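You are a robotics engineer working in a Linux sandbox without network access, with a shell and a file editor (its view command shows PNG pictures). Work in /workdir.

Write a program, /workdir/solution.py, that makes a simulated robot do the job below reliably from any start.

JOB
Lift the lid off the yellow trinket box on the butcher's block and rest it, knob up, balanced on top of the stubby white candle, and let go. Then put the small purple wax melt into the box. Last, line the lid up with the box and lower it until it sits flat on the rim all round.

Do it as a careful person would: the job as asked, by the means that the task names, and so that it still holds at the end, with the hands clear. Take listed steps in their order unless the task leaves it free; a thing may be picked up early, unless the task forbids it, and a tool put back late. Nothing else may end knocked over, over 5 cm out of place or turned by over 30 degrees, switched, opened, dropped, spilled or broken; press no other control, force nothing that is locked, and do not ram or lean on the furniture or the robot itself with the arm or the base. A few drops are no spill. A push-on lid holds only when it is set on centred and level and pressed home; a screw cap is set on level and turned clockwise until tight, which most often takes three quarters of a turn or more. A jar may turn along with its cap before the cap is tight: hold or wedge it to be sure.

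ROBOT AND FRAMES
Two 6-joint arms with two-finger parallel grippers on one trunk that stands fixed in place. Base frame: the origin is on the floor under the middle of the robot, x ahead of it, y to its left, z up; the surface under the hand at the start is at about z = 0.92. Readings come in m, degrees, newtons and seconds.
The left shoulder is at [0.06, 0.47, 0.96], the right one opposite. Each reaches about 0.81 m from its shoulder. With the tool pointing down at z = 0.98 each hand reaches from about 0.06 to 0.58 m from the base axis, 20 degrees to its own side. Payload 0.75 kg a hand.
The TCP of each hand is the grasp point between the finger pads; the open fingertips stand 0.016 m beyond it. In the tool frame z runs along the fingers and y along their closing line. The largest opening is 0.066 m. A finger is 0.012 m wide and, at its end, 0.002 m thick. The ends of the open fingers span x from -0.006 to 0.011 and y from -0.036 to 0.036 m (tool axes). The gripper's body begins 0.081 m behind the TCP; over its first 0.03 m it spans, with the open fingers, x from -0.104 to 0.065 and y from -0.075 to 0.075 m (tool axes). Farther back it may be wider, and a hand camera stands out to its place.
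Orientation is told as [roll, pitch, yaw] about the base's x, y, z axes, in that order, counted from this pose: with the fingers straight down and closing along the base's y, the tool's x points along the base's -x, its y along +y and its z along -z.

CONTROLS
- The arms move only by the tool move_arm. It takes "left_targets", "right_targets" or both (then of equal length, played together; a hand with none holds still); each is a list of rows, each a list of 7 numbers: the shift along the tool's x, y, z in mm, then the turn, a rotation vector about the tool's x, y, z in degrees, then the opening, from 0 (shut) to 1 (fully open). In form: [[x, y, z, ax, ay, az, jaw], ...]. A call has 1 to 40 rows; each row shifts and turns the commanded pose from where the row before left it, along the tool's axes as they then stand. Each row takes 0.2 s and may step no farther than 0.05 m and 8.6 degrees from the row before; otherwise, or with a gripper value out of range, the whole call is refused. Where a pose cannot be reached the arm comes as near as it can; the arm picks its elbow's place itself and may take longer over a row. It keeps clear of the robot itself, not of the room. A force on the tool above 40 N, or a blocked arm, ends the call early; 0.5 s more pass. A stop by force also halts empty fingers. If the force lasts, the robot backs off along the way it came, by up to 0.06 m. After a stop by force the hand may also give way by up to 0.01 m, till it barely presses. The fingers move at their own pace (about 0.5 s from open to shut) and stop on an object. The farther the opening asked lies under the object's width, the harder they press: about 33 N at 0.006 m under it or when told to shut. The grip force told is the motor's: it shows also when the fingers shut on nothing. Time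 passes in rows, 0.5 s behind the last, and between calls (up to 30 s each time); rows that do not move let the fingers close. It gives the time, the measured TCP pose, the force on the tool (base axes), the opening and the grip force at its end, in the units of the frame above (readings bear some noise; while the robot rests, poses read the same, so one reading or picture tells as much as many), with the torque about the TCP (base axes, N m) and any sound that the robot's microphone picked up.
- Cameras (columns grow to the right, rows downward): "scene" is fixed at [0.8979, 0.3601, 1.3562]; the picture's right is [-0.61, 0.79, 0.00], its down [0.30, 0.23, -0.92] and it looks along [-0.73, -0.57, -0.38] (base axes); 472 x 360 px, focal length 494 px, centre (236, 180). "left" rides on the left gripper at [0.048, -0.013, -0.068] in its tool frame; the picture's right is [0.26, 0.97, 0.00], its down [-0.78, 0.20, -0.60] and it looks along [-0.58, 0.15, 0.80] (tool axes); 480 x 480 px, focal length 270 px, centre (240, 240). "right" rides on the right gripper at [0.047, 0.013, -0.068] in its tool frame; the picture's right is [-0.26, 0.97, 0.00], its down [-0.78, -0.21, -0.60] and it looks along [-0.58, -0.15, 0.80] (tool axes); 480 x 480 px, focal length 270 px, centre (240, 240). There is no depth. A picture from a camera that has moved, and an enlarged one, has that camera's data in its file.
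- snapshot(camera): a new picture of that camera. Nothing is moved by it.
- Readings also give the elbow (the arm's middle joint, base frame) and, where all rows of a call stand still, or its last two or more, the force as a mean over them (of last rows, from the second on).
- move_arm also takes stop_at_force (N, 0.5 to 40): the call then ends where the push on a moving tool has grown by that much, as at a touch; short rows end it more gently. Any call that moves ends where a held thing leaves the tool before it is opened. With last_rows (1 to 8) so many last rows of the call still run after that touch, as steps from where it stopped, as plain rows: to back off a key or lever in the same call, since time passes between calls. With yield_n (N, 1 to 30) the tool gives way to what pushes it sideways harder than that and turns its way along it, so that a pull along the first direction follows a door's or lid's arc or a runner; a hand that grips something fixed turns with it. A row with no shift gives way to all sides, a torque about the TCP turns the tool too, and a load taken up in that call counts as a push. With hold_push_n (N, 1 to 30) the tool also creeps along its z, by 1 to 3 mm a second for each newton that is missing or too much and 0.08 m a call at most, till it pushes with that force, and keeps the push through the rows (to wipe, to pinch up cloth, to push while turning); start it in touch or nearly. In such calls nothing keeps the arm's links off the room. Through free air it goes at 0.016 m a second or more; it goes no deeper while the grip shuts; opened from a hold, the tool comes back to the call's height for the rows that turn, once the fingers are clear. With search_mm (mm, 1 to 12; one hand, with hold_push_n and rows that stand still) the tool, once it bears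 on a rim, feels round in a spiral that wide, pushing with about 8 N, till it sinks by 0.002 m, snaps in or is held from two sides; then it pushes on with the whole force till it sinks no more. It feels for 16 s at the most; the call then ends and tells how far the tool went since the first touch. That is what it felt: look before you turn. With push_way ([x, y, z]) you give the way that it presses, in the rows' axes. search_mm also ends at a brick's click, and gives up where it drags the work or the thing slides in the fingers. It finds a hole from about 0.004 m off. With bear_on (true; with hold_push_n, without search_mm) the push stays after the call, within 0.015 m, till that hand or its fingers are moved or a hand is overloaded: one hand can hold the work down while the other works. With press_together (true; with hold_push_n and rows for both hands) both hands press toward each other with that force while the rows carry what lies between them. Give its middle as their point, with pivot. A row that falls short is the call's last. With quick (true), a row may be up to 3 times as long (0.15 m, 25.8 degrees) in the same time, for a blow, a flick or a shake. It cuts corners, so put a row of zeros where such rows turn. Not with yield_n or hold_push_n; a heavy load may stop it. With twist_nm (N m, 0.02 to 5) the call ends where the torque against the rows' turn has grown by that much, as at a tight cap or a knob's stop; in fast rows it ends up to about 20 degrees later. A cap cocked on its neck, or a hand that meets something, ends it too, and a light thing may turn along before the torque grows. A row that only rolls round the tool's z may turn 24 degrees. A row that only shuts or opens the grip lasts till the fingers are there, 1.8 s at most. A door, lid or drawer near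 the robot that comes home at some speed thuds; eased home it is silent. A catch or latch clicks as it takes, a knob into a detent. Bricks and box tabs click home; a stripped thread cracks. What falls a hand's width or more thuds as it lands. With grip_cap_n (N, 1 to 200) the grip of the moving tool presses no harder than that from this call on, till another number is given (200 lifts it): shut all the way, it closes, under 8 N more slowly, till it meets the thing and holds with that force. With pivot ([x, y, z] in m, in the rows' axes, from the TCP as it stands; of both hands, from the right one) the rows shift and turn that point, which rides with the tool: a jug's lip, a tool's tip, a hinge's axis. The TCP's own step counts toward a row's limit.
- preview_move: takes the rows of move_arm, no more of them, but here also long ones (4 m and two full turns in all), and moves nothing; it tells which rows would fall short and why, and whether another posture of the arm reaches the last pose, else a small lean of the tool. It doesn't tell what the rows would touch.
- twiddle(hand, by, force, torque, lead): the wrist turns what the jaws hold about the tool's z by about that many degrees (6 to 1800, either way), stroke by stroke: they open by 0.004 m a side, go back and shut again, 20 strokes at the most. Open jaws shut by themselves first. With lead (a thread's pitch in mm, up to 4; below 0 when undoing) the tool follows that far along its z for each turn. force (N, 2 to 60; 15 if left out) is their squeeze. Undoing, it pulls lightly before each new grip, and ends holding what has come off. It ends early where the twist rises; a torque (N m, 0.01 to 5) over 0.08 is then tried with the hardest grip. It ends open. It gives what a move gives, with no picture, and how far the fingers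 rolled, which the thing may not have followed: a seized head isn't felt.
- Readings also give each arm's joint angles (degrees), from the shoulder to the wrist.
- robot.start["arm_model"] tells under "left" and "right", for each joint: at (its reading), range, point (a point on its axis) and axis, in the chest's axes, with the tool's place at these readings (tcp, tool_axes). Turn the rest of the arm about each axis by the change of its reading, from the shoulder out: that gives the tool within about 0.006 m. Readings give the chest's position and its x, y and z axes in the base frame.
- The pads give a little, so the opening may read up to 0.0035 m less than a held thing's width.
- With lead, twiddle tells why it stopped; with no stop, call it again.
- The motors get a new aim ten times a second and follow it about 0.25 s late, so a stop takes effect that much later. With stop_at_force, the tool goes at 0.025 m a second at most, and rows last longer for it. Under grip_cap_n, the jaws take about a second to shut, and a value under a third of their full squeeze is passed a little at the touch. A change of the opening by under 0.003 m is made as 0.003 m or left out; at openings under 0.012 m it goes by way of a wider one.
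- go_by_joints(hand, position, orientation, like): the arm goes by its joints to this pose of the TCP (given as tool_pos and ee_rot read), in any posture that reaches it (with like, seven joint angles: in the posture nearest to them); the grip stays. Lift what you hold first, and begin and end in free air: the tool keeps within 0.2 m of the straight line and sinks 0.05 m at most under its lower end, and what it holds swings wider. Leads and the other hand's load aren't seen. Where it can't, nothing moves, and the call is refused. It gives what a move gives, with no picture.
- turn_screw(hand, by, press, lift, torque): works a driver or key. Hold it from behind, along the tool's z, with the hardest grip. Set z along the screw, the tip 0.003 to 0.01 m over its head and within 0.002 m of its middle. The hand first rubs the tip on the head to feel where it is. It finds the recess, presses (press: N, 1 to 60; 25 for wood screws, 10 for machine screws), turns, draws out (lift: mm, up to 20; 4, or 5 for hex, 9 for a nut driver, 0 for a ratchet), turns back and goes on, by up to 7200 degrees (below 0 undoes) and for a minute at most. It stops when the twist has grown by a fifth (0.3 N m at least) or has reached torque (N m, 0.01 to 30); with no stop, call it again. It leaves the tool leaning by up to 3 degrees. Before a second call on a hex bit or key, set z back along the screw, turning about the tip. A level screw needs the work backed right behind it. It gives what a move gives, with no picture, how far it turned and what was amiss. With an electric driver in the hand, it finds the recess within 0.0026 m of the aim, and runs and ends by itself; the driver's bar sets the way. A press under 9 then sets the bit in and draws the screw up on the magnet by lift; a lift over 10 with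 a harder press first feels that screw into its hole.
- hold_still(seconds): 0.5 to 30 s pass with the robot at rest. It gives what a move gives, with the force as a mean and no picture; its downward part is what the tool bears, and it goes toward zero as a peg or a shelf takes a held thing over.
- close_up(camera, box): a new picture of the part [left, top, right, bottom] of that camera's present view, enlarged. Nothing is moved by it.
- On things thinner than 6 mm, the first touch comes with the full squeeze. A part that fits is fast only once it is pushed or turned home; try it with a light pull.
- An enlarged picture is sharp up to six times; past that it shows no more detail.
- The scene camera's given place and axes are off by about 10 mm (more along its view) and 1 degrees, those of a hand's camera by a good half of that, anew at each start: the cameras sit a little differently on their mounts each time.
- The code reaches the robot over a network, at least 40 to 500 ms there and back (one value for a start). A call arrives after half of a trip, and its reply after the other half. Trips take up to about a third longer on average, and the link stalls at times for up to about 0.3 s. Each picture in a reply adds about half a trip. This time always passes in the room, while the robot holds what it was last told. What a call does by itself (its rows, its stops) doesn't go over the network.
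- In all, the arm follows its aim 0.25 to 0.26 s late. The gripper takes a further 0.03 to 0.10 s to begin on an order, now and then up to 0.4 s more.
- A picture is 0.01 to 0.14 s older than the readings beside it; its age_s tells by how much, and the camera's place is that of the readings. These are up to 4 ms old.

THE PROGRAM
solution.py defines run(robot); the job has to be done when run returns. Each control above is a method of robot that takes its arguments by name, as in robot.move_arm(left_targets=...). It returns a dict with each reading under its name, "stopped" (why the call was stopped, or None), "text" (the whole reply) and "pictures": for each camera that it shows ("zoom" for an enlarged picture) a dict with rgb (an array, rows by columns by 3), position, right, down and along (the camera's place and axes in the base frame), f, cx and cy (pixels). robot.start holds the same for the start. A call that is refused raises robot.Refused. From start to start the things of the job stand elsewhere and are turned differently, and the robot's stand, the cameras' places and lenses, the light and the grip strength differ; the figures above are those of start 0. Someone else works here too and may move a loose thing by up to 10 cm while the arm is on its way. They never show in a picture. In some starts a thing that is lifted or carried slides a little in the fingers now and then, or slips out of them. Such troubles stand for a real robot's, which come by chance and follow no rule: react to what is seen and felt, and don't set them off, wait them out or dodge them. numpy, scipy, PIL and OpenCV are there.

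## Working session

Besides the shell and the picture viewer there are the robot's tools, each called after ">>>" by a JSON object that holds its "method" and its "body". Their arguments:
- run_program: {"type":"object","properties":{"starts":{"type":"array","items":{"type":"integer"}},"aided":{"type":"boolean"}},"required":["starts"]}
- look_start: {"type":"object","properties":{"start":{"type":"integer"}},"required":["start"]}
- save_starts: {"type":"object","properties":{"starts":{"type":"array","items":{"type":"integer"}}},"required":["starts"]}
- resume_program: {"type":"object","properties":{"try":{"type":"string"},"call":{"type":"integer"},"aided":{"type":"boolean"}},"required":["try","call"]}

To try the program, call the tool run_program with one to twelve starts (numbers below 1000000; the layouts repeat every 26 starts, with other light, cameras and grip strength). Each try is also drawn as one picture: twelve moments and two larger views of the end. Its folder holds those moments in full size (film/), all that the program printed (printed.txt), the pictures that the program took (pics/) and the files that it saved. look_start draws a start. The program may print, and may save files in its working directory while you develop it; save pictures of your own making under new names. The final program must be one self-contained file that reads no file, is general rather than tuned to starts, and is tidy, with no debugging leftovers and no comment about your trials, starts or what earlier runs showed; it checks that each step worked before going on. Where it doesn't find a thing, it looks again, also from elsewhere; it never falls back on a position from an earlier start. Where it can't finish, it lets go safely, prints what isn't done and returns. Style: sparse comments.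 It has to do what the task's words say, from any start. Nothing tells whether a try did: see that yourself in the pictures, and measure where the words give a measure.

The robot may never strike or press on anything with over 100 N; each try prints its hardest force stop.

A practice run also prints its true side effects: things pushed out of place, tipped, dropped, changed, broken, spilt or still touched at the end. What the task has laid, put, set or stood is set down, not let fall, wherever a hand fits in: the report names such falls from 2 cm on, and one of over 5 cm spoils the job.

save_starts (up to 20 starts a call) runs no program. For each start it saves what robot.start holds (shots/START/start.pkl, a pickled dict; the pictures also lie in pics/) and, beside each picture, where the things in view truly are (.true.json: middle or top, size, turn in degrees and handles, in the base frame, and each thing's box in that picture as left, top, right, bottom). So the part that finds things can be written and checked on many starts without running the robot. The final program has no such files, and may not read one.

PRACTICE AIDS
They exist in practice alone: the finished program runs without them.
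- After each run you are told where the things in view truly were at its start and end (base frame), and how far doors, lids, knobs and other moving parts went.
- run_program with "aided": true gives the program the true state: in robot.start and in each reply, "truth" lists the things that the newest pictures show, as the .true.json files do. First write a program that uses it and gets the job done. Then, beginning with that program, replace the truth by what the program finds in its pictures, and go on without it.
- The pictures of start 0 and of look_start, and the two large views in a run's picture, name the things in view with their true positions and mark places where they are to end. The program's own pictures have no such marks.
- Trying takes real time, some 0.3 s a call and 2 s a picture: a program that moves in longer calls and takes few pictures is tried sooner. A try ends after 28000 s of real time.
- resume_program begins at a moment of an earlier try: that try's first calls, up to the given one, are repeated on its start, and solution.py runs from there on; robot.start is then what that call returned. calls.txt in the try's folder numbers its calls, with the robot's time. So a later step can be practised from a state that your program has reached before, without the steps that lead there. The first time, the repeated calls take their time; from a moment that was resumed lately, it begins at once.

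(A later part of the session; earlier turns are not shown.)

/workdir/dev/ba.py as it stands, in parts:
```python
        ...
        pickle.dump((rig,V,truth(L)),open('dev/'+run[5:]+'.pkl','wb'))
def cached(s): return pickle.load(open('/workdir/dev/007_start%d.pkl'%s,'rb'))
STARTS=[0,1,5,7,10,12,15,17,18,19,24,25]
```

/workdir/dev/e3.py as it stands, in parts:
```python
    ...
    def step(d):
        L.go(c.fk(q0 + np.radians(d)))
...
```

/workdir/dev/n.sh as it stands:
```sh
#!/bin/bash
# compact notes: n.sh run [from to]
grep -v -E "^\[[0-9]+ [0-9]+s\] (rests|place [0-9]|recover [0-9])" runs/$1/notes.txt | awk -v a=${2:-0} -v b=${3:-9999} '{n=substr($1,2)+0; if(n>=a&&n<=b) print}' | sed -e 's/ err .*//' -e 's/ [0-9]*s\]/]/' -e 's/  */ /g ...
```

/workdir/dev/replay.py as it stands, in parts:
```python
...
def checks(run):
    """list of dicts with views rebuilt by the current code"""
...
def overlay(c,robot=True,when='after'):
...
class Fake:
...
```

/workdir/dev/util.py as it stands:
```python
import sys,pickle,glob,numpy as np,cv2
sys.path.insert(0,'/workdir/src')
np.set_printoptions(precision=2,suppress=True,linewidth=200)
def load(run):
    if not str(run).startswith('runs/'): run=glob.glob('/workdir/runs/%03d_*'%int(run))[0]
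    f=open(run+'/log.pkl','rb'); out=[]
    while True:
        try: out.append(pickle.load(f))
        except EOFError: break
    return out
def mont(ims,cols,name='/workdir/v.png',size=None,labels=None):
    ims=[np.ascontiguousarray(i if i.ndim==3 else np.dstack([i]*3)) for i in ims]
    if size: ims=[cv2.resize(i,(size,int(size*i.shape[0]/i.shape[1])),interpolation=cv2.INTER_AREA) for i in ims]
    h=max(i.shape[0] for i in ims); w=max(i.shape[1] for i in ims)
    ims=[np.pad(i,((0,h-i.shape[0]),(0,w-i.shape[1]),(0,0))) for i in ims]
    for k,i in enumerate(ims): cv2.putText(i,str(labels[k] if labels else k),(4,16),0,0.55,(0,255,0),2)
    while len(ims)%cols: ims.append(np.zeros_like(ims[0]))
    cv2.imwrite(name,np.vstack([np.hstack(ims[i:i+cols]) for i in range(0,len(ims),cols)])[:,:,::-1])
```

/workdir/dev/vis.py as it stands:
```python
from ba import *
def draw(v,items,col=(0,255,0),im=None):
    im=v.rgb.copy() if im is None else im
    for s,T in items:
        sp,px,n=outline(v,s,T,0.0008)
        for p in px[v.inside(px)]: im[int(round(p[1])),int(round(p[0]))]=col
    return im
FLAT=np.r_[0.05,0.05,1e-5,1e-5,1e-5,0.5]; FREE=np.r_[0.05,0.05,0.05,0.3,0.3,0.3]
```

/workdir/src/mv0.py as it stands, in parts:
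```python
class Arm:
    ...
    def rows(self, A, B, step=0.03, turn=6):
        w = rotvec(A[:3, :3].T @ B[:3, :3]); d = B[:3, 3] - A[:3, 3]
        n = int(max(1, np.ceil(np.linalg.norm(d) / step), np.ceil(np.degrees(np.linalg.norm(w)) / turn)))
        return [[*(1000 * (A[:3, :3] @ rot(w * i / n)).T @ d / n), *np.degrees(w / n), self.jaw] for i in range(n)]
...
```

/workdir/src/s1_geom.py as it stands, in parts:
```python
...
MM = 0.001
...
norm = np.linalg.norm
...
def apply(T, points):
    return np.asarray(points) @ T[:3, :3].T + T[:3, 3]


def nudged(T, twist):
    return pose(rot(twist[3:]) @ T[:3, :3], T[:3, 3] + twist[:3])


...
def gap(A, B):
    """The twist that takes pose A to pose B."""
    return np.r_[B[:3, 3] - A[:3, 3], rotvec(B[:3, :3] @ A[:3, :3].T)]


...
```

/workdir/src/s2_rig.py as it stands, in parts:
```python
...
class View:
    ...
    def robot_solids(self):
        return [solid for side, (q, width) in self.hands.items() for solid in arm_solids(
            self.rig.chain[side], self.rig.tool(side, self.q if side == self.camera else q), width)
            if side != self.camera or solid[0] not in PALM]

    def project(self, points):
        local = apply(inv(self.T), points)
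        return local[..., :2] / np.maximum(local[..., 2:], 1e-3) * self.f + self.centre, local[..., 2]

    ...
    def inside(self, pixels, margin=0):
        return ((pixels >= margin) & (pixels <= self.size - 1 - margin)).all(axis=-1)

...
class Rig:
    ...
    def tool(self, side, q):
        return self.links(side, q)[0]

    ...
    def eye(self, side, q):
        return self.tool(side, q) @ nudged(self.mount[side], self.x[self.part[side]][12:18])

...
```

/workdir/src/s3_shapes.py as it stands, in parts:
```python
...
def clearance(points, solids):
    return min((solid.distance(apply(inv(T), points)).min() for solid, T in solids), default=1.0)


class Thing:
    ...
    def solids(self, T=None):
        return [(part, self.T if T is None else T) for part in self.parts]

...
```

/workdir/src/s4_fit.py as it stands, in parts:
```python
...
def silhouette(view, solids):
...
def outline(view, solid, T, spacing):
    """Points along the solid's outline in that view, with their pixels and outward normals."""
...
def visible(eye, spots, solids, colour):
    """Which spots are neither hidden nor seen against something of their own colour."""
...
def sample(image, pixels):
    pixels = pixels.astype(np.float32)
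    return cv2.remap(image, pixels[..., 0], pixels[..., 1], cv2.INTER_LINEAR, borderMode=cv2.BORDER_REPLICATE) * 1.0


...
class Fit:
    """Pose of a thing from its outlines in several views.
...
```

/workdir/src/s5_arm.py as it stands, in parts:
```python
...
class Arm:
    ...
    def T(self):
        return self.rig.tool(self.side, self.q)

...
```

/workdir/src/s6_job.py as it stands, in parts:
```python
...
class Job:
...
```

View /workdir/v.png

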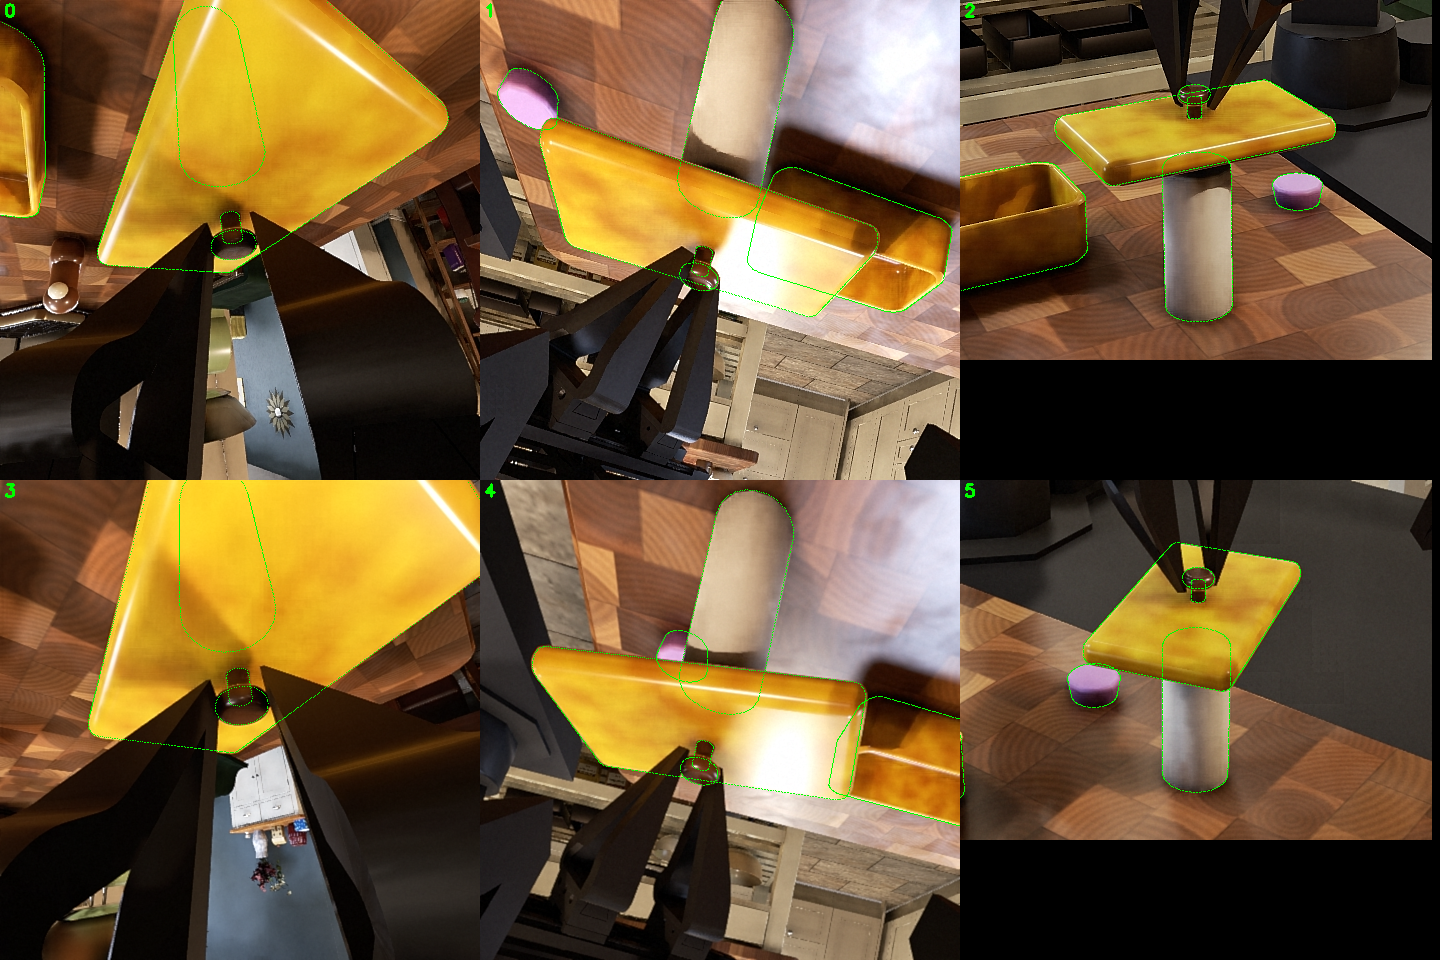

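```bash
cd /workdir && dev/n.sh 011_start2 60 200 | grep -v -E "fit (lid|candle)" | head -50; echo; dev/n.sh 011_start4 60 160 | grep -v -E "fit (lid|candle)" | head -30
```

```text
[60] set_jaws 0.0s left to 36: 35.9 at (579.0 142.5 1044.7)
[64] fit box q 0.81 cov 15 n3 (489.2 31.9 920.0) yaw -0.4 tilt 0.0 d (-0.1 0.3 -0.0) (-0.0 0.0 -0.4)
[64] choose 0.3s wax melt left c4.0 L20 h11>-29 to (489.2 21.6 924.0) yaw -30.0 tilt 0.0
[69] fit wax melt q 0.90 cov 88 n3 (367.6 19.5 920.2) yaw 0.0 tilt 0.0 d (-0.1 -0.4 0.2) (0.0 0.0 0.0)
[69] fit box q 0.81 cov 66 n3 (489.4 32.0 920.0) yaw 0.6 tilt 0.0 d (0.2 0.4 -0.0) (-0.0 -0.0 0.6)
[73] lower 0.0s off (0.2 -0.3 -0.6)(-0.2 -0.1 -0.1)
[74] fit wax melt q 0.57 cov 26 n1 (367.4 19.4 920.2) yaw 0.0 tilt 0.0 d (-0.2 -0.2 0.0) (0.0 0.0 0.0)
[76] set_jaws 0.0s left to 0: 32.8 at (365.9 21.4 939.9)
[77] pick 1.1s width 32.8
[83] fit wax melt q 0.54 cov 41 n3 (489.6 21.1 976.8) yaw -29.9 tilt 0.8 d (-0.5 -0.1 0.8) (0.2 0.5 0.0)
[83] fit box q 0.97 cov 97 n3 (489.5 31.2 920.0) yaw 0.1 tilt 0.0 d (0.2 -0.4 0.0) (0.0 -0.0 0.1)
[87] lower 0.0s off (0.1 0.2 -0.2)(-0.1 0.0 -0.1)
[90] fit wax melt q 0.62 cov 14 n3 (490.7 17.6 932.3) yaw -28.7 tilt 19.1 d (1.1 -3.8 0.5) (16.0 10.4 -0.1)
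[90] fit box q 0.96 cov 84 n3 (489.3 31.4 920.0) yaw 0.1 tilt 0.0 d (-0.2 0.2 0.0) (0.0 -0.0 -0.0)
[101] lower raised Setback('the left hand does not settle')
[101] place raised Setback('the left hand does not settle')
[104] choose 0.2s wax melt left c28.8 L38 h-21>-5 to (320.0 0.0 920.0) yaw -30.0 tilt 0.0
[110] fit wax melt q 0.52 cov 35 n3 (317.9 7.9 929.3) yaw -29.0 tilt 15.2 d (-0.5 3.1 -2.0) (-14.4 -9.2 0.0)
[110] fit box q 0.76 cov 12 n3 (487.2 37.2 920.0) yaw 1.9 tilt 0.0 d (-2.1 5.8 0.0) (-0.0 -0.0 1.8)
[114] lower 0.0s off (-0.6 0.5 -0.2)(0.1 0.3 0.2)
[117] fit wax melt q 0.74 cov 45 n3 (319.4 0.7 927.8) yaw -29.8 tilt 0.6 d (0.1 0.2 0.0) (-0.8 -0.4 0.0)
[117] fit box q 0.78 cov 12 n3 (487.3 37.1 920.0) yaw 2.1 tilt 0.0 d (-2.0 5.7 -0.0) (-0.0 -0.0 2.0)
[119] lower 0.0s off (-0.6 0.1 -0.1)(0.2 0.0 -0.1)
[120] touch_down 0.0s off (0.9 0.3 0.4)(-0.1 0.1 0.3)
[122] set_jaws 0.0s left to 43: 42.9 at (321.2 4.1 939.8)
[126] fit wax melt q 0.79 cov 76 n3 (320.9 1.0 920.2) yaw -29.7 tilt 0.1 d (0.0 0.8 -0.2) (0.0 0.0 0.0)
[126] fit box q 0.85 cov 18 n3 (487.3 37.1 920.0) yaw 2.2 tilt 0.0 d (-2.0 5.7 0.0) (-0.0 0.0 2.1)
[126] choose 0.3s wax melt left c3.9 L20 h1>-29 to (489.3 21.4 924.0) yaw -44.9 tilt 0.0
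[133] fit wax melt q 0.85 cov 82 n3 (320.8 1.0 920.2) yaw -29.7 tilt 0.1 d (-0.0 -0.1 0.0) (0.0 0.0 0.0)
[133] fit box q 0.79 cov 25 n3 (487.6 36.6 920.0) yaw 1.2 tilt 0.0 d (-1.7 5.2 0.0) (0.0 -0.0 1.1)
[137] lower 0.0s off (0.3 1.1 -1.0)(0.2 -0.2 0.1)
[138] fit wax melt q 0.48 cov 25 n1 (320.6 0.9 920.2) yaw -29.7 tilt 0.1 d (-0.2 -0.1 0.0) (0.0 0.0 0.0)
[140] set_jaws 0.0s left to 0: 32.8 at (319.4 4.6 939.4)
[141] pick 1.4s width 32.8
[147] fit wax melt q 0.50 cov 44 n3 (488.4 19.6 981.7) yaw -45.0 tilt 0.2 d (-0.4 -0.0 0.3) (0.4 0.3 -0.0)
[147] fit box q 0.96 cov 89 n3 (487.6 36.3 920.0) yaw 2.1 tilt 0.0 d (-1.7 4.9 0.0) (0.0 -0.0 2.0)
[151] lower 0.0s off (0.4 0.1 -0.0)(-0.0 -0.1 0.1)
[154] fit wax melt q 0.59 cov 18 n3 (490.0 22.4 933.2) yaw -42.0 tilt 18.8 d (1.7 -4.0 1.2) (16.2 9.9 -0.0)
[154] fit box q 0.95 cov 83 n3 (487.4 36.2 920.0) yaw 2.3 tilt 0.0 d (-0.1 -0.1 0.0) (0.0 -0.0 0.2)
[165] lower raised Setback('the left hand does not settle')
[165] place raised Setback('the left hand does not settle')
[168] choose 0.2s wax melt left c28.9 L37 h-21>-7 to (320.0 0.0 920.0) yaw -45.0 tilt 0.0
[174] fit wax melt q 0.52 cov 34 n3 (318.5 3.8 929.6) yaw -44.6 tilt 15.7 d (-0.7 3.1 -2.3) (-15.3 -8.2 0.0)
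[174] fit box q 0.79 cov 14 n3 (488.4 44.0 920.0) yaw 4.9 tilt 0.0 d (1.0 7.8 -0.0) (-0.0 -0.0 2.6)
[181] lower 0.0s off (0.3 -0.1 -0.5)(0.0 -0.1 -0.2)
[184] fit wax melt q 0.73 cov 44 n3 (320.0 -0.1 927.4) yaw -45.2 tilt 0.7 d (-0.4 0.0 -0.1) (-0.7 -0.2 -0.0)
[184] fit box q 0.80 cov 12 n3 (488.5 43.9 920.0) yaw 4.8 tilt 0.0 d (1.0 7.7 -0.0) (-0.0 -0.0 2.5)
[185] lower 0.0s off (0.1 -1.0 -0.4)(-0.2 0.1 -0.3)
[186] touch_down 0.0s off (0.7 -1.6 0.5)(-0.3 -0.0 0.0)
[188] set_jaws 0.0s left to 43: 42.9 at (320.4 2.9 939.6)

[60] set_jaws 0.0s left to 36: 35.8 at (527.0 326.9 1045.5)
[64] choose 0.3s wax melt left c11.5 L25 h-1>-36 to (545.1 68.9 924.0) yaw -15.1 tilt 0.0
[69] fit wax melt q 0.97 cov 86 n3 (354.0 -11.7 920.0) yaw -0.0 tilt 0.0 d (-0.1 0.1 -0.1) (0.0 0.0 0.0)
[69] fit box q 0.45 cov 10 n3 (544.7 79.0 920.0) yaw -0.7 tilt 0.0 d (-0.5 0.0 0.0) (0.0 -0.0 -0.6)
[73] lower 0.0s off (-1.0 -0.2 -0.3)(0.1 0.1 0.4)
[74] fit wax melt q 0.68 cov 23 n1 (353.7 -11.5 920.0) yaw -0.0 tilt 0.0 d (-0.3 0.2 -0.0) (0.0 0.0 0.0)
[76] set_jaws 0.0s left to 0: 32.8 at (351.6 -8.8 939.5)
[77] pick 1.3s width 32.8
[83] fit wax melt q 0.45 cov 37 n3 (544.6 68.4 980.1) yaw -15.4 tilt 0.7 d (-0.6 -0.1 -0.1) (0.8 0.5 0.0)
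[83] fit box q 0.95 cov 63 n3 (545.0 78.8 920.0) yaw -0.2 tilt 0.0 d (-0.2 -0.1 0.0) (0.0 0.0 -0.1)
[86] lower 0.0s off (0.4 0.7 -0.3)(0.2 -0.4 -0.3)
[89] fit wax melt q 0.47 cov 15 n3 (546.8 64.9 932.8) yaw -14.0 tilt 19.3 d (1.3 -4.8 1.2) (15.1 12.1 -0.0)
[89] fit box q 0.95 cov 57 n3 (544.8 78.7 920.0) yaw -0.2 tilt 0.0 d (-0.1 -0.1 0.0) (0.0 0.0 0.0)
[100] lower raised Setback('the left hand does not settle')
[100] place raised Setback('the left hand does not settle')
[103] choose 0.3s wax melt left c33.2 L43 h-26>99 to (320.0 60.0 920.0) yaw 90.0 tilt 0.0
[109] fit wax melt q 0.62 cov 19 n3 (316.9 60.5 931.9) yaw 91.5 tilt 18.7 d (-4.0 -0.7 -3.2) (13.3 -10.9 -0.0)
[112] lower 0.0s off (-0.4 -0.5 0.2)(-0.2 0.2 0.0)
[115] fit wax melt q 0.85 cov 17 n3 (319.4 59.2 928.1) yaw 90.0 tilt 2.0 d (-0.1 -0.3 -0.1) (0.6 -2.2 0.0)
[117] lower 0.0s off (-0.6 0.3 0.1)(0.2 0.1 0.1)
[118] touch_down 0.0s off (0.2 -0.2 -0.1)(-0.2 -0.2 -0.0)
[120] set_jaws 0.0s left to 43: 42.7 at (318.1 57.0 940.3)
[124] fit wax melt q 0.95 cov 77 n3 (320.1 58.5 919.9) yaw 90.0 tilt 0.3 d (-0.2 -1.2 -0.1) (0.0 0.0 0.0)
[124] choose 0.3s wax melt left c10.9 L25 h-2>-36 to (544.8 68.7 924.0) yaw 74.8 tilt 0.0
[130] fit wax melt q 0.70 cov 68 n3 (320.4 58.8 920.0) yaw 90.0 tilt 0.3 d (0.3 0.3 0.1) (0.0 0.0 0.0)
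[134] lower 0.0s off (0.5 0.0 0.2)(-0.1 -0.1 -0.1)
[135] fit wax melt q 0.42 cov 24 n1 (320.2 59.7 920.0) yaw 90.0 tilt 0.3 d (-0.2 0.9 -0.0) (0.0 0.0 0.0)
[135] pick raised Setback('not where it was expected: wax melt')
[144] find 2.3s box (544.8 78.7 920.0) yaw -0.2 tilt 0.0; lid (532.7 325.5 1005.4) yaw 14.5 tilt 0.4; candle (531.9 327.2 920.0) yaw -0.0 tilt 0.0; wax melt (320.2 58.8 920.1) yaw -0.0 tilt 
[144] choose 0.3s wax melt left c10.9 L25 h-2>-36 to (544.8 68.7 924.0) yaw -15.2 tilt 0.0
```

```bash
cd /workdir && dev/n.sh 011_start9 60 200 | grep -v -E "fit (lid|candle)" | head -36; echo; dev/n.sh 011_start13 60 200 | grep -v -E "fit (lid|candle)" | head -20
```

```text
[62] fit box q 0.44 cov 20 n3 (549.3 74.3 920.0) yaw -0.1 tilt 0.0 d (0.2 0.1 -0.0) (0.0 0.0 0.4)
[62] choose 0.7s wax melt right c27.8 L10 h7>2 to (350.0 0.0 920.0) yaw 0.0 tilt 0.0
[67] fit wax melt q 0.97 cov 98 n3 (368.0 -63.2 919.9) yaw 0.0 tilt 0.0 d (-0.2 -0.0 -0.1) (0.0 0.0 0.0)
[67] fit box q 0.65 cov 12 n3 (550.0 74.8 920.0) yaw -1.4 tilt 0.0 d (0.9 0.6 0.0) (0.0 -0.0 -0.9)
[71] lower 0.0s off (0.6 -0.9 0.0)(-0.2 0.0 -0.3)
[72] fit wax melt q 0.92 cov 33 n1 (368.2 -63.2 919.9) yaw 0.0 tilt 0.0 d (0.2 0.0 0.0) (0.0 0.0 0.0)
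[74] set_jaws 0.0s right to 0: 32.8 at (368.1 -65.0 939.5)
[75] pick 1.3s width 32.8
[80] fit wax melt q 0.68 cov 31 n3 (349.4 0.4 946.1) yaw 0.1 tilt 1.5 d (-0.4 0.2 0.1) (1.2 -0.7 -0.0)
[80] fit box q 0.84 cov 15 n3 (549.1 73.8 920.0) yaw -1.2 tilt 0.0 d (-0.1 -0.4 0.0) (0.0 0.0 -0.7)
[83] lower 0.0s off (-0.1 0.2 0.1)(0.2 -0.0 -0.0)
[86] fit wax melt q 0.53 cov 31 n3 (350.2 -0.2 927.7) yaw -0.0 tilt 0.5 d (0.2 -0.4 -0.4) (-0.6 0.2 -0.0)
[86] fit box q 0.81 cov 15 n3 (549.3 73.7 920.0) yaw -0.7 tilt 0.0 d (0.2 -0.5 -0.0) (-0.0 -0.0 -0.1)
[89] lower 0.0s off (0.4 -0.1 0.4)(0.0 -0.1 -0.0)
[91] touch_down 0.0s off (-0.0 0.6 0.1)(0.3 -0.3 0.1)
[93] set_jaws 0.0s right to 43: 42.9 at (350.1 -0.7 938.6)
[97] fit wax melt q 0.88 cov 79 n3 (349.9 0.8 920.0) yaw 0.1 tilt 0.4 d (-0.1 0.1 -0.1) (0.0 0.0 0.0)
[97] fit box q 0.85 cov 19 n3 (549.0 74.0 920.0) yaw -0.9 tilt 0.0 d (-0.2 -0.2 -0.0) (0.0 -0.0 -0.3)
[97] choose 0.9s wax melt right c27.8 L10 h1>2 to (350.0 0.0 920.0) yaw 0.0 tilt 0.0
[103] fit wax melt q 0.88 cov 79 n3 (350.2 0.6 920.0) yaw 0.1 tilt 0.4 d (0.3 -0.2 -0.0) (0.0 0.0 0.0)
[103] fit box q 0.78 cov 21 n3 (549.3 73.6 920.0) yaw -0.9 tilt 0.0 d (0.2 -0.6 -0.0) (0.0 -0.0 -0.4)
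[107] lower 0.0s off (0.2 -0.0 -0.5)(0.1 -0.0 -0.0)
[108] fit wax melt q 0.92 cov 34 n1 (350.1 0.9 920.0) yaw 0.1 tilt 0.4 d (-0.1 0.3 -0.0) (0.0 0.0 0.0)
[110] set_jaws 0.0s right to 0: 32.8 at (349.4 -1.2 939.3)
[111] pick 1.7s width 32.8
[116] fit wax melt q 0.70 cov 32 n3 (350.0 0.3 946.1) yaw 0.0 tilt 1.6 d (-0.5 0.3 0.2) (0.9 -1.3 0.0)
[116] fit box q 0.80 cov 16 n3 (549.2 73.7 920.0) yaw -0.6 tilt 0.0 d (0.1 -0.5 0.0) (0.0 0.0 -0.0)
[120] lower 0.0s off (0.6 -0.6 -1.2)(-0.2 -0.1 0.1)
[123] fit wax melt q 0.54 cov 32 n3 (350.6 -0.8 926.6) yaw 0.1 tilt 1.2 d (0.0 -0.1 -0.2) (-1.0 0.4 0.0)
[123] fit box q 0.85 cov 16 n3 (549.5 73.4 920.0) yaw -0.3 tilt 0.0 d (0.4 -0.8 -0.0) (-0.0 -0.0 0.2)
[124] lower 0.0s off (-0.0 0.3 0.8)(-0.1 -0.1 0.0)
[125] touch_down 0.0s off (-0.7 0.6 -0.0)(0.1 0.2 0.0)
[127] set_jaws 0.0s right to 43: 42.9 at (349.1 -1.0 938.9)
[131] fit wax melt q 0.88 cov 80 n3 (349.1 0.9 920.0) yaw 0.0 tilt 0.3 d (-0.1 0.2 0.0) (0.0 0.0 0.0)
[131] fit box q 0.86 cov 19 n3 (549.4 73.4 920.0) yaw -0.4 tilt 0.0 d (0.3 -0.8 -0.0) (-0.0 -0.0 0.1)
[131] choose 0.7s wax melt right c27.8 L10 h3>2 to (350.0 0.0 920.0) yaw 0.0 tilt 0.0

[60] lower 0.0s off (-0.2 0.4 -0.2)(0.0 -0.1 0.1)
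[62] touch_down 0.0s off (0.9 -0.0 0.3)(-0.1 -0.3 0.1)
[64] set_jaws 0.0s left to 36: 35.7 at (591.9 165.3 1047.1)
[68] choose 0.3s wax melt left c6.3 L30 h12>-44 to (491.7 21.1 924.0) yaw -45.0 tilt 0.0
[73] fit wax melt q 0.92 cov 93 n3 (421.5 -80.3 919.9) yaw -0.0 tilt 0.0 d (-0.1 -0.2 -0.1) (0.0 0.0 0.0)
[73] fit box q 0.86 cov 49 n3 (492.0 31.0 920.0) yaw 0.1 tilt 0.0 d (0.3 -0.1 0.0) (-0.0 -0.0 0.1)
[80] lower 0.0s off (-0.1 0.5 -0.1)(0.3 -0.1 -0.2)
[81] fit wax melt q 0.66 cov 15 n1 (421.3 -80.0 919.9) yaw -0.0 tilt 0.0 d (-0.2 0.3 0.0) (0.0 0.0 0.0)
[83] set_jaws 0.0s left to 0: 32.9 at (418.8 -76.1 938.8)
[84] pick 1.3s width 32.9
[90] fit wax melt q 0.37 cov 40 n3 (492.1 20.2 981.1) yaw -45.0 tilt 0.7 d (-0.1 -1.5 0.4) (0.4 -0.2 -0.0)
[90] fit box q 0.96 cov 90 n3 (491.7 31.0 920.0) yaw 0.2 tilt 0.0 d (-0.1 -0.1 0.0) (0.0 -0.0 0.1)
[90] place raised Setback('not where it was expected: wax melt')
[93] choose 0.0s wax melt left c7.1 L31 h-42>-44 to (491.7 21.0 924.0) yaw -45.8 tilt 0.0
[99] fit wax melt q 0.52 cov 42 n3 (492.1 19.4 984.2) yaw -45.5 tilt 0.5 d (-0.3 -1.7 0.3) (0.4 0.2 -0.0)
[99] fit box q 0.97 cov 96 n3 (491.6 31.0 920.0) yaw 0.3 tilt 0.0 d (-0.1 0.0 0.0) (-0.0 0.0 0.1)
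[106] lower 0.0s off (-0.4 -0.0 -1.1)(0.1 0.1 -0.1)
[109] fit wax melt q 0.79 cov 11 n3 (491.1 21.6 931.4) yaw -45.8 tilt 2.4 d (-0.1 0.6 0.5) (-2.4 -0.4 0.0)
[109] fit box q 0.81 cov 95 n3 (491.6 30.9 920.0) yaw 0.1 tilt 0.0 d (-0.0 -0.1 0.0) (-0.0 -0.0 -0.2)
[110] lower 0.0s off (0.9 0.7 -0.3)(-0.4 -0.2 0.2)
```

```bash
cd /workdir && python - <<'EOF'
import sys; sys.path.insert(0,'dev')
from replay import *
ims=[]
for run,ns in (('runs/011_start2',(83,90)),('runs/011_start4',(89,))):
    for c in checks(run):
        if c['last'] in ns: ims+=overlay(c,False)
mont(ims,3)
EOF
```

```text
(no output)
```

View /workdir/v.png

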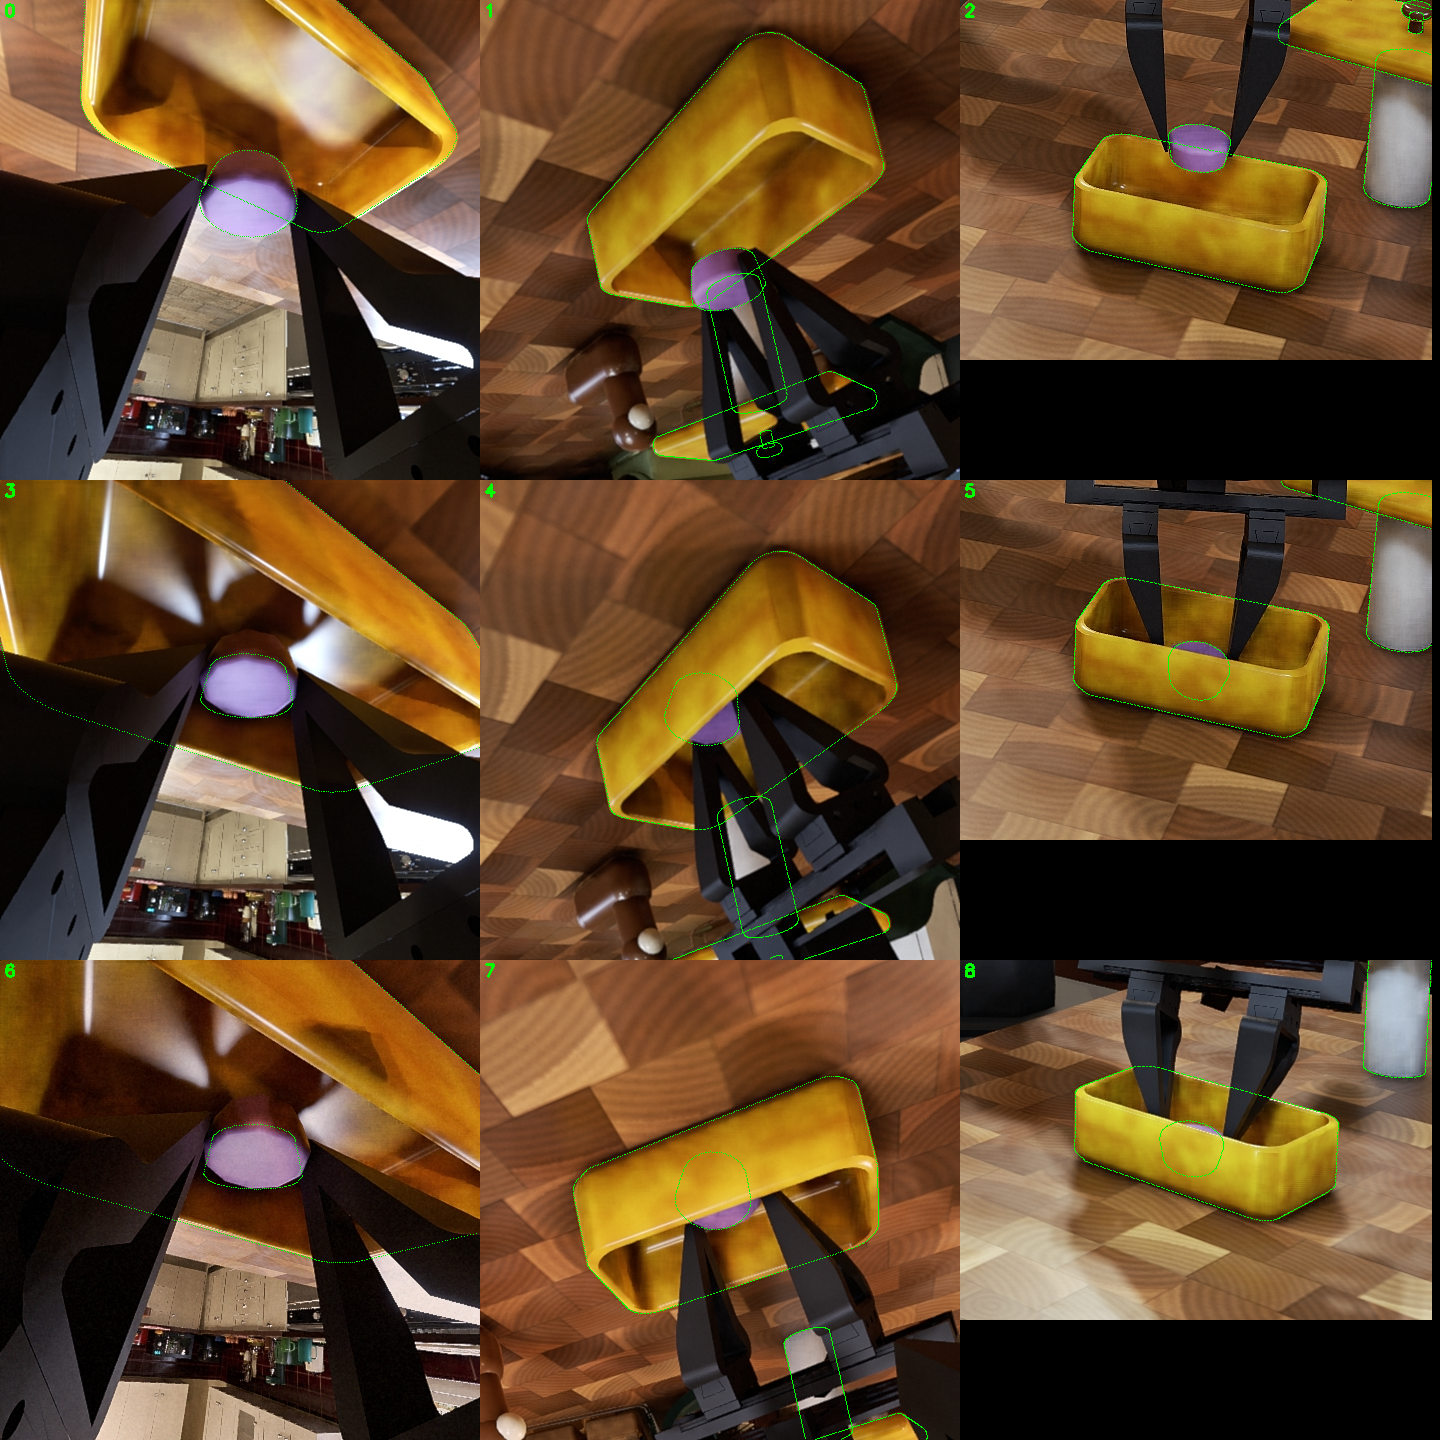

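```bash
cd /workdir
cat > dev/ds.py <<'EOF'
from replay import *
def mkthings():
    j=Job.__new__(Job); Job.make_things(j) if hasattr(Job,'make_things') else None
    return j
def new_things():
    job=Job(Fake([('start',{},pickle.load(open('/workdir/shots/0/start.pkl','rb')))]))
    return {t.name:t for t in job.things}
RUNS={'runs/010_start1':999,'runs/011_start0':130,'runs/011_start2':200,'runs/011_start3':60,'runs/011_start4':200,'runs/011_start9':200,'runs/011_start13':999}
def cases(runs=RUNS):
    TH=new_things()
    for run,last in runs.items():
        for c in checks(run):
            if c['last']>last: break
            for n,t in TH.items(): t.T=c['before'][n]
            yield run,c,TH
def others(TH,t): return [s for o in TH.values() if o is not t and o.T is not None for s in o.solids()]
EOF
cat > dev/t11.py <<'EOF'
from ds import *
rng=np.random.default_rng(0); rows=[]
def feats(t,T,views,oth):
    out=[]
    for vi,v in enumerate(views):
        hid=v.robot_solids()+oth
        for part in t.parts[:1]:
            H=hid+[s for s in t.solids(T) if s[0] is not part]
            spacing=max(1.2*MM,np.ptp(part.points,axis=0).max()/45)
            sp,px,nn=outline(v,part,T,spacing); keep=v.inside(px,4)
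            if keep.any(): keep[keep]=visible(v.T[:3,3],sp[keep],H,part.colour)
            if keep.sum()<4: continue
            sp,px,nn=sp[keep],px[keep],nn[keep]; scale=v.f/v.project(sp)[1]
            k=np.arange(-26,27); step=np.maximum(0.5,scale*0.25*MM)[:,None]
            lines=px[:,None]+nn[:,None]*(k*step)[...,None]; ac=nn[:,None,::-1]*[1,-1]
            rgb=np.stack([sample(v.rgb,lines+ac*s) for s in (-2.4,-1.2,0,1.2,2.4)],1)
            way=np.c_[nn,-((px-v.centre)*nn).sum(1)/v.f]@v.T[:3,:3].T; way/=norm(way,axis=1,keepdims=True)
            out.append(dict(vi=vi,rgb=rgb.astype(np.uint8),way=way,scale=scale,step=step[:,0]))
    return out
for run,c,TH in cases():
    if len(c['views'])<2: continue
    for n,t in TH.items():
        if t.T is None: continue
        held=n==c['load']; oth=others(TH,t)
        f=Fit(t,t.T,c['views'],oth,t.freedom,2.5 if n!='box' else 9)
        if f.cover<3: continue
        rows.append(dict(run=run,n=c['last'],name=n,held=held,needed=n in c['needed'],true=True,q=f.quality,cover=f.cover,f=feats(t,f.T,c['views'],oth)))
        for _ in range(2):
            a=rng.uniform(0,6.28); d=rng.uniform(0.02,0.1); G=nudged(t.T,np.r_[d*np.cos(a),d*np.sin(a),0,0,0,0])
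            if clearance(apply(G,t.body.points),oth)<0 and not held: continue
            f=Fit(t,G,c['views'],oth,t.freedom,9)
            if f.cover>3 and norm(gap(f.T,t.T)[:2])>0.008: rows.append(dict(run=run,n=c['last'],name=n,held=held,true=False,d=d,q=f.quality,cover=f.cover,f=feats(t,f.T,c['views'],oth)))
pickle.dump(rows,open('/tmp/rows.pkl','wb')); print(len(rows))
EOF
time python dev/t11.py
```

```text
523
real	0m43.718s
user	0m43.149s
sys	0m0.398s
```

```bash
cd /workdir && cat > dev/t12.py <<'EOF'
from ba import *
rows=pickle.load(open('/tmp/rows.pkl','rb'))
COL={'box':yellow,'lid':yellow,'candle':white,'wax melt':purple}
def share(way,hit,dims):
    w=way[:,:dims]; E=w.T@w
    return eigvalsh(w[hit].T@w[hit],E+3*np.eye(dims))[0]
def score(r,c0=0.8,tol=2.2,rel=0.6,mode='edge'):
    W=[];H=[];M=[]
    for f in r['f']:
        rgb=f['rgb'][:,1:4].mean(1); tone=np.sqrt(rgb+8)
        con=norm(tone[:,4:]+tone[:,3:-1]-tone[:,1:-3]-tone[:,:-4],axis=-1)/2   # k=-24..24
        off=np.arange(-24,25)*(f['step']/f['scale'])[:,None]; noise=np.hypot(0.4*MM,0.6/f['scale'])[:,None]
        near=np.abs(off)<tol*noise; wide=np.abs(off)<3*tol*noise
        pk=np.zeros_like(near); pk[:,1:-1]=(con[:,1:-1]>=con[:,:-2])&(con[:,1:-1]>=con[:,2:])
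        best=(con*near*pk).max(1); rest=(con*wide).max(1)
        mem=COL[r['name']](rgb); inner=mem[:,4:20].mean(1); outer=mem[:,33:49].mean(1)
        W.append(f['way']); H.append((best>c0)&(best>=rel*rest)); M.append(np.c_[inner,outer])
    W,H,M=map(np.concatenate,(W,H,M))
    return share(W,H,2),H.mean(),M[:,0].mean(),M[:,1].mean()
if __name__=='__main__':
  for kw in (dict(c0=0.5,rel=.6),dict(c0=0.8,rel=.6),dict(c0=0.8,rel=.95),dict(c0=1.2,rel=.6),dict(c0=0.8,rel=.8,tol=1.5)):
    print(kw)
    for name in COL:
        for held in (False,True):
            R=[r for r in rows if r['name']==name and r['held']==held and r['cover']>12]
            if not R: continue
            t=np.array([(r['q'],)+score(r,**kw) for r in R if r['true']]); f=np.array([(r['q'],)+score(r,**kw) for r in R if not r['true']])
            print('  %-8s %d n%d/%d'%(name,held,len(t),len(f)),'true min',t.min(0),'p10',np.percentile(t,10,axis=0),'false max',f.max(0),'p90',np.percentile(f,90,axis=0))
EOF
python dev/t12.py
```

```text
{'c0': 0.5, 'rel': 0.6}
  box      0 n60/59 true min [0.44 0.46 0.63 0.63 0.  ] p10 [0.7  0.71 0.83 0.83 0.  ] false max [0.78 0.75 0.93 0.99 0.5 ] p90 [0.1  0.3  0.47 0.65 0.37]
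  lid      0 n16/32 true min [0.73 0.82 0.93 0.92 0.  ] p10 [0.79 0.91 0.96 0.93 0.  ] false max [0.1  0.33 0.6  0.68 0.53] p90 [0.06 0.25 0.49 0.63 0.43]
  lid      1 n21/40 true min [0.72 0.8  0.85 0.92 0.  ] p10 [0.73 0.87 0.91 0.93 0.  ] false max [0.15 0.4  0.65 0.75 0.58] p90 [0.05 0.26 0.5  0.71 0.45]
  candle   0 n33/18 true min [0.32 0.81 0.92 0.5  0.  ] p10 [0.4  0.83 0.96 0.61 0.  ] false max [0.06 0.32 0.39 0.37 0.31] p90 [0.02 0.28 0.38 0.31 0.27]
  wax melt 0 n30/48 true min [0.   0.12 0.16 0.   0.  ] p10 [0.7  0.8  0.94 0.91 0.  ] false max [0.18 0.34 0.49 0.7  0.28] p90 [0.   0.25 0.36 0.23 0.23]
  wax melt 1 n29/52 true min [0.03 0.1  0.34 0.47 0.  ] p10 [0.31 0.41 0.51 0.56 0.  ] false max [0.48 0.51 0.65 0.93 0.43] p90 [0.   0.3  0.42 0.05 0.11]
{'c0': 0.8, 'rel': 0.6}
  box      0 n60/59 true min [0.44 0.46 0.63 0.63 0.  ] p10 [0.7  0.71 0.83 0.83 0.  ] false max [0.78 0.75 0.93 0.99 0.5 ] p90 [0.1  0.2  0.42 0.65 0.37]
  lid      0 n16/32 true min [0.73 0.82 0.93 0.92 0.  ] p10 [0.79 0.91 0.95 0.93 0.  ] false max [0.1  0.24 0.54 0.68 0.53] p90 [0.06 0.19 0.43 0.63 0.43]
  lid      1 n21/40 true min [0.72 0.8  0.85 0.92 0.  ] p10 [0.73 0.87 0.91 0.93 0.  ] false max [0.15 0.3  0.6  0.75 0.58] p90 [0.05 0.18 0.47 0.71 0.45]
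  candle   0 n33/18 true min [0.32 0.81 0.88 0.5  0.  ] p10 [0.4  0.83 0.94 0.61 0.  ] false max [0.06 0.26 0.29 0.37 0.31] p90 [0.02 0.19 0.25 0.31 0.27]
  wax melt 0 n30/48 true min [0.   0.   0.01 0.   0.  ] p10 [0.7  0.8  0.94 0.91 0.  ] false max [0.18 0.24 0.46 0.7  0.28] p90 [0.   0.15 0.25 0.23 0.23]
  wax melt 1 n29/52 true min [0.03 0.08 0.3  0.47 0.  ] p10 [0.31 0.4  0.5  0.56 0.  ] false max [0.48 0.51 0.61 0.93 0.43] p90 [0.   0.18 0.28 0.05 0.11]
{'c0': 0.8, 'rel': 0.95}
  box      0 n60/59 true min [0.44 0.44 0.48 0.63 0.  ] p10 [0.7  0.57 0.73 0.83 0.  ] false max [0.78 0.65 0.85 0.99 0.5 ] p90 [0.1  0.17 0.32 0.65 0.37]
  lid      0 n16/32 true min [0.73 0.82 0.88 0.92 0.  ] p10 [0.79 0.85 0.91 0.93 0.  ] false max [0.1  0.23 0.53 0.68 0.53] p90 [0.06 0.17 0.37 0.63 0.43]
  lid      1 n21/40 true min [0.72 0.78 0.79 0.92 0.  ] p10 [0.73 0.83 0.88 0.93 0.  ] false max [0.15 0.24 0.57 0.75 0.58] p90 [0.05 0.13 0.42 0.71 0.45]
  candle   0 n33/18 true min [0.32 0.81 0.88 0.5  0.  ] p10 [0.4  0.83 0.93 0.61 0.  ] false max [0.06 0.26 0.26 0.37 0.31] p90 [0.02 0.17 0.25 0.31 0.27]
  wax melt 0 n30/48 true min [0.   0.   0.01 0.   0.  ] p10 [0.7  0.76 0.89 0.91 0.  ] false max [0.18 0.18 0.41 0.7  0.28] p90 [0.   0.12 0.21 0.23 0.23]
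  wax melt 1 n29/52 true min [0.03 0.08 0.26 0.47 0.  ] p10 [0.31 0.36 0.44 0.56 0.  ] false max [0.48 0.47 0.6  0.93 0.43] p90 [0.   0.16 0.23 0.05 0.11]
{'c0': 1.2, 'rel': 0.6}
  box      0 n60/59 true min [0.44 0.46 0.63 0.63 0.  ] p10 [0.7  0.69 0.81 0.83 0.  ] false max [0.78 0.75 0.93 0.99 0.5 ] p90 [0.1  0.14 0.38 0.65 0.37]
  lid      0 n16/32 true min [0.73 0.82 0.93 0.92 0.  ] p10 [0.79 0.9  0.95 0.93 0.  ] false max [0.1  0.23 0.51 0.68 0.53] p90 [0.06 0.15 0.37 0.63 0.43]
  lid      1 n21/40 true min [0.72 0.8  0.85 0.92 0.  ] p10 [0.73 0.86 0.91 0.93 0.  ] false max [0.15 0.24 0.56 0.75 0.58] p90 [0.05 0.13 0.45 0.71 0.45]
  candle   0 n33/18 true min [0.32 0.66 0.81 0.5  0.  ] p10 [0.4  0.79 0.89 0.61 0.  ] false max [0.06 0.25 0.26 0.37 0.31] p90 [0.02 0.17 0.25 0.31 0.27]
  wax melt 0 n30/48 true min [0. 0. 0. 0. 0.] p10 [0.7  0.71 0.85 0.91 0.  ] false max [0.18 0.22 0.45 0.7  0.28] p90 [0.   0.1  0.19 0.23 0.23]
  wax melt 1 n29/52 true min [0.03 0.06 0.26 0.47 0.  ] p10 [0.31 0.32 0.44 0.56 0.  ] false max [0.48 0.5  0.58 0.93 0.43] p90 [0.   0.13 0.19 0.05 0.11]
{'c0': 0.8, 'rel': 0.8, 'tol': 1.5}
  box      0 n60/59 true min [0.44 0.37 0.52 0.63 0.  ] p10 [0.7  0.54 0.67 0.83 0.  ] false max [0.78 0.62 0.84 0.99 0.5 ] p90 [0.1  0.14 0.3  0.65 0.37]
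  lid      0 n16/32 true min [0.73 0.53 0.78 0.92 0.  ] p10 [0.79 0.62 0.84 0.93 0.  ] false max [0.1  0.21 0.5  0.68 0.53] p90 [0.06 0.14 0.36 0.63 0.43]
  lid      1 n21/40 true min [0.72 0.5  0.81 0.92 0.  ] p10 [0.73 0.59 0.82 0.93 0.  ] false max [0.15 0.18 0.55 0.75 0.58] p90 [0.05 0.12 0.43 0.71 0.45]
  candle   0 n33/18 true min [0.32 0.64 0.82 0.5  0.  ] p10 [0.4  0.8  0.88 0.61 0.  ] false max [0.06 0.25 0.24 0.37 0.31] p90 [0.02 0.18 0.23 0.31 0.27]
  wax melt 0 n30/48 true min [0. 0. 0. 0. 0.] p10 [0.7  0.7  0.84 0.91 0.  ] false max [0.18 0.19 0.39 0.7  0.28] p90 [0.   0.09 0.16 0.23 0.23]
  wax melt 1 n29/52 true min [0.03 0.05 0.23 0.47 0.  ] p10 [0.31 0.23 0.35 0.56 0.  ] false max [0.48 0.41 0.43 0.93 0.43] p90 [0.   0.1  0.19 0.05 0.11]
```

```bash
cd /workdir && cat > dev/carve.py <<'EOF'
from ds import *
xs,ys,zs=np.arange(-34,35,1.),np.arange(-4,36,1.),np.arange(-76,23,2.)
G=np.stack(np.meshgrid(xs,ys,zs,indexing='ij'),-1).reshape(-1,3)*MM
no={k:np.zeros(len(G)) for k in(1,-1)}; n={k:np.zeros(len(G)) for k in(1,-1)}; cnt=0
for run,c,TH in cases():
    q,w=c['hands'][c['side']]; T=c['rig'].tool(c['side'],q)
    S=[(p,c['after'][m]) for m,t in TH.items() if c['after'][m] is not None for p in t.parts]
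    for v in c['views']:
        if v.camera==c['side']: continue
        im=cv2.GaussianBlur(v.rgb,(0,0),0.7).astype(float); bg=(im[...,0]-im[...,2]>35)&(im[...,0]>80)
        sil=silhouette(v,S); cnt+=1
        for k in (1,-1):
            P=apply(T,G*[1,k,1]+[0,k*w/2,0]); px,d=v.project(P); ok=v.inside(px,1); i=px[ok].round().astype(int)
            good=np.zeros(len(G),bool); good[ok]=~sil[i[:,1],i[:,0]]; b=np.zeros(len(G),bool); b[ok]=bg[i[:,1],i[:,0]]
            n[k]+=good; no[k]+=good&b
pickle.dump((xs,ys,zs,no,n),open('/tmp/carve.pkl','wb')); print(cnt)
EOF
time python dev/carve.py; python - <<'EOF'
import sys; sys.path.insert(0,'/workdir/dev')
from util import *
xs,ys,zs,no,n=pickle.load(open('/tmp/carve.pkl','rb'))
ims=[];lab=[]
for k in (1,-1):
    F=(no[k]/np.maximum(n[k],1)).reshape(len(xs),len(ys),len(zs))
    for z in (16,10,0,-10,-20,-30,-40,-56):
        s=F[:,:,list(zs).index(z)]; im=cv2.applyColorMap(np.clip(s/0.3*255,0,255).astype(np.uint8),cv2.COLORMAP_JET)[...,::-1]
        im=cv2.resize(im,None,fx=5,fy=5,interpolation=cv2.INTER_NEAREST).copy()
        for x in range(-30,31,10): im[(x+34)*5+2,:]=255 if x==0 else 130
        for y in range(0,31,10): im[:,(y+4)*5+2]=255 if y==0 else 130
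        ims.append(im); lab.append('k%d z%d'%(k,z))
mont(ims,8,labels=lab)
EOF
```

```text
176
real	0m4.357s
user	0m8.339s
sys	0m0.184s
```

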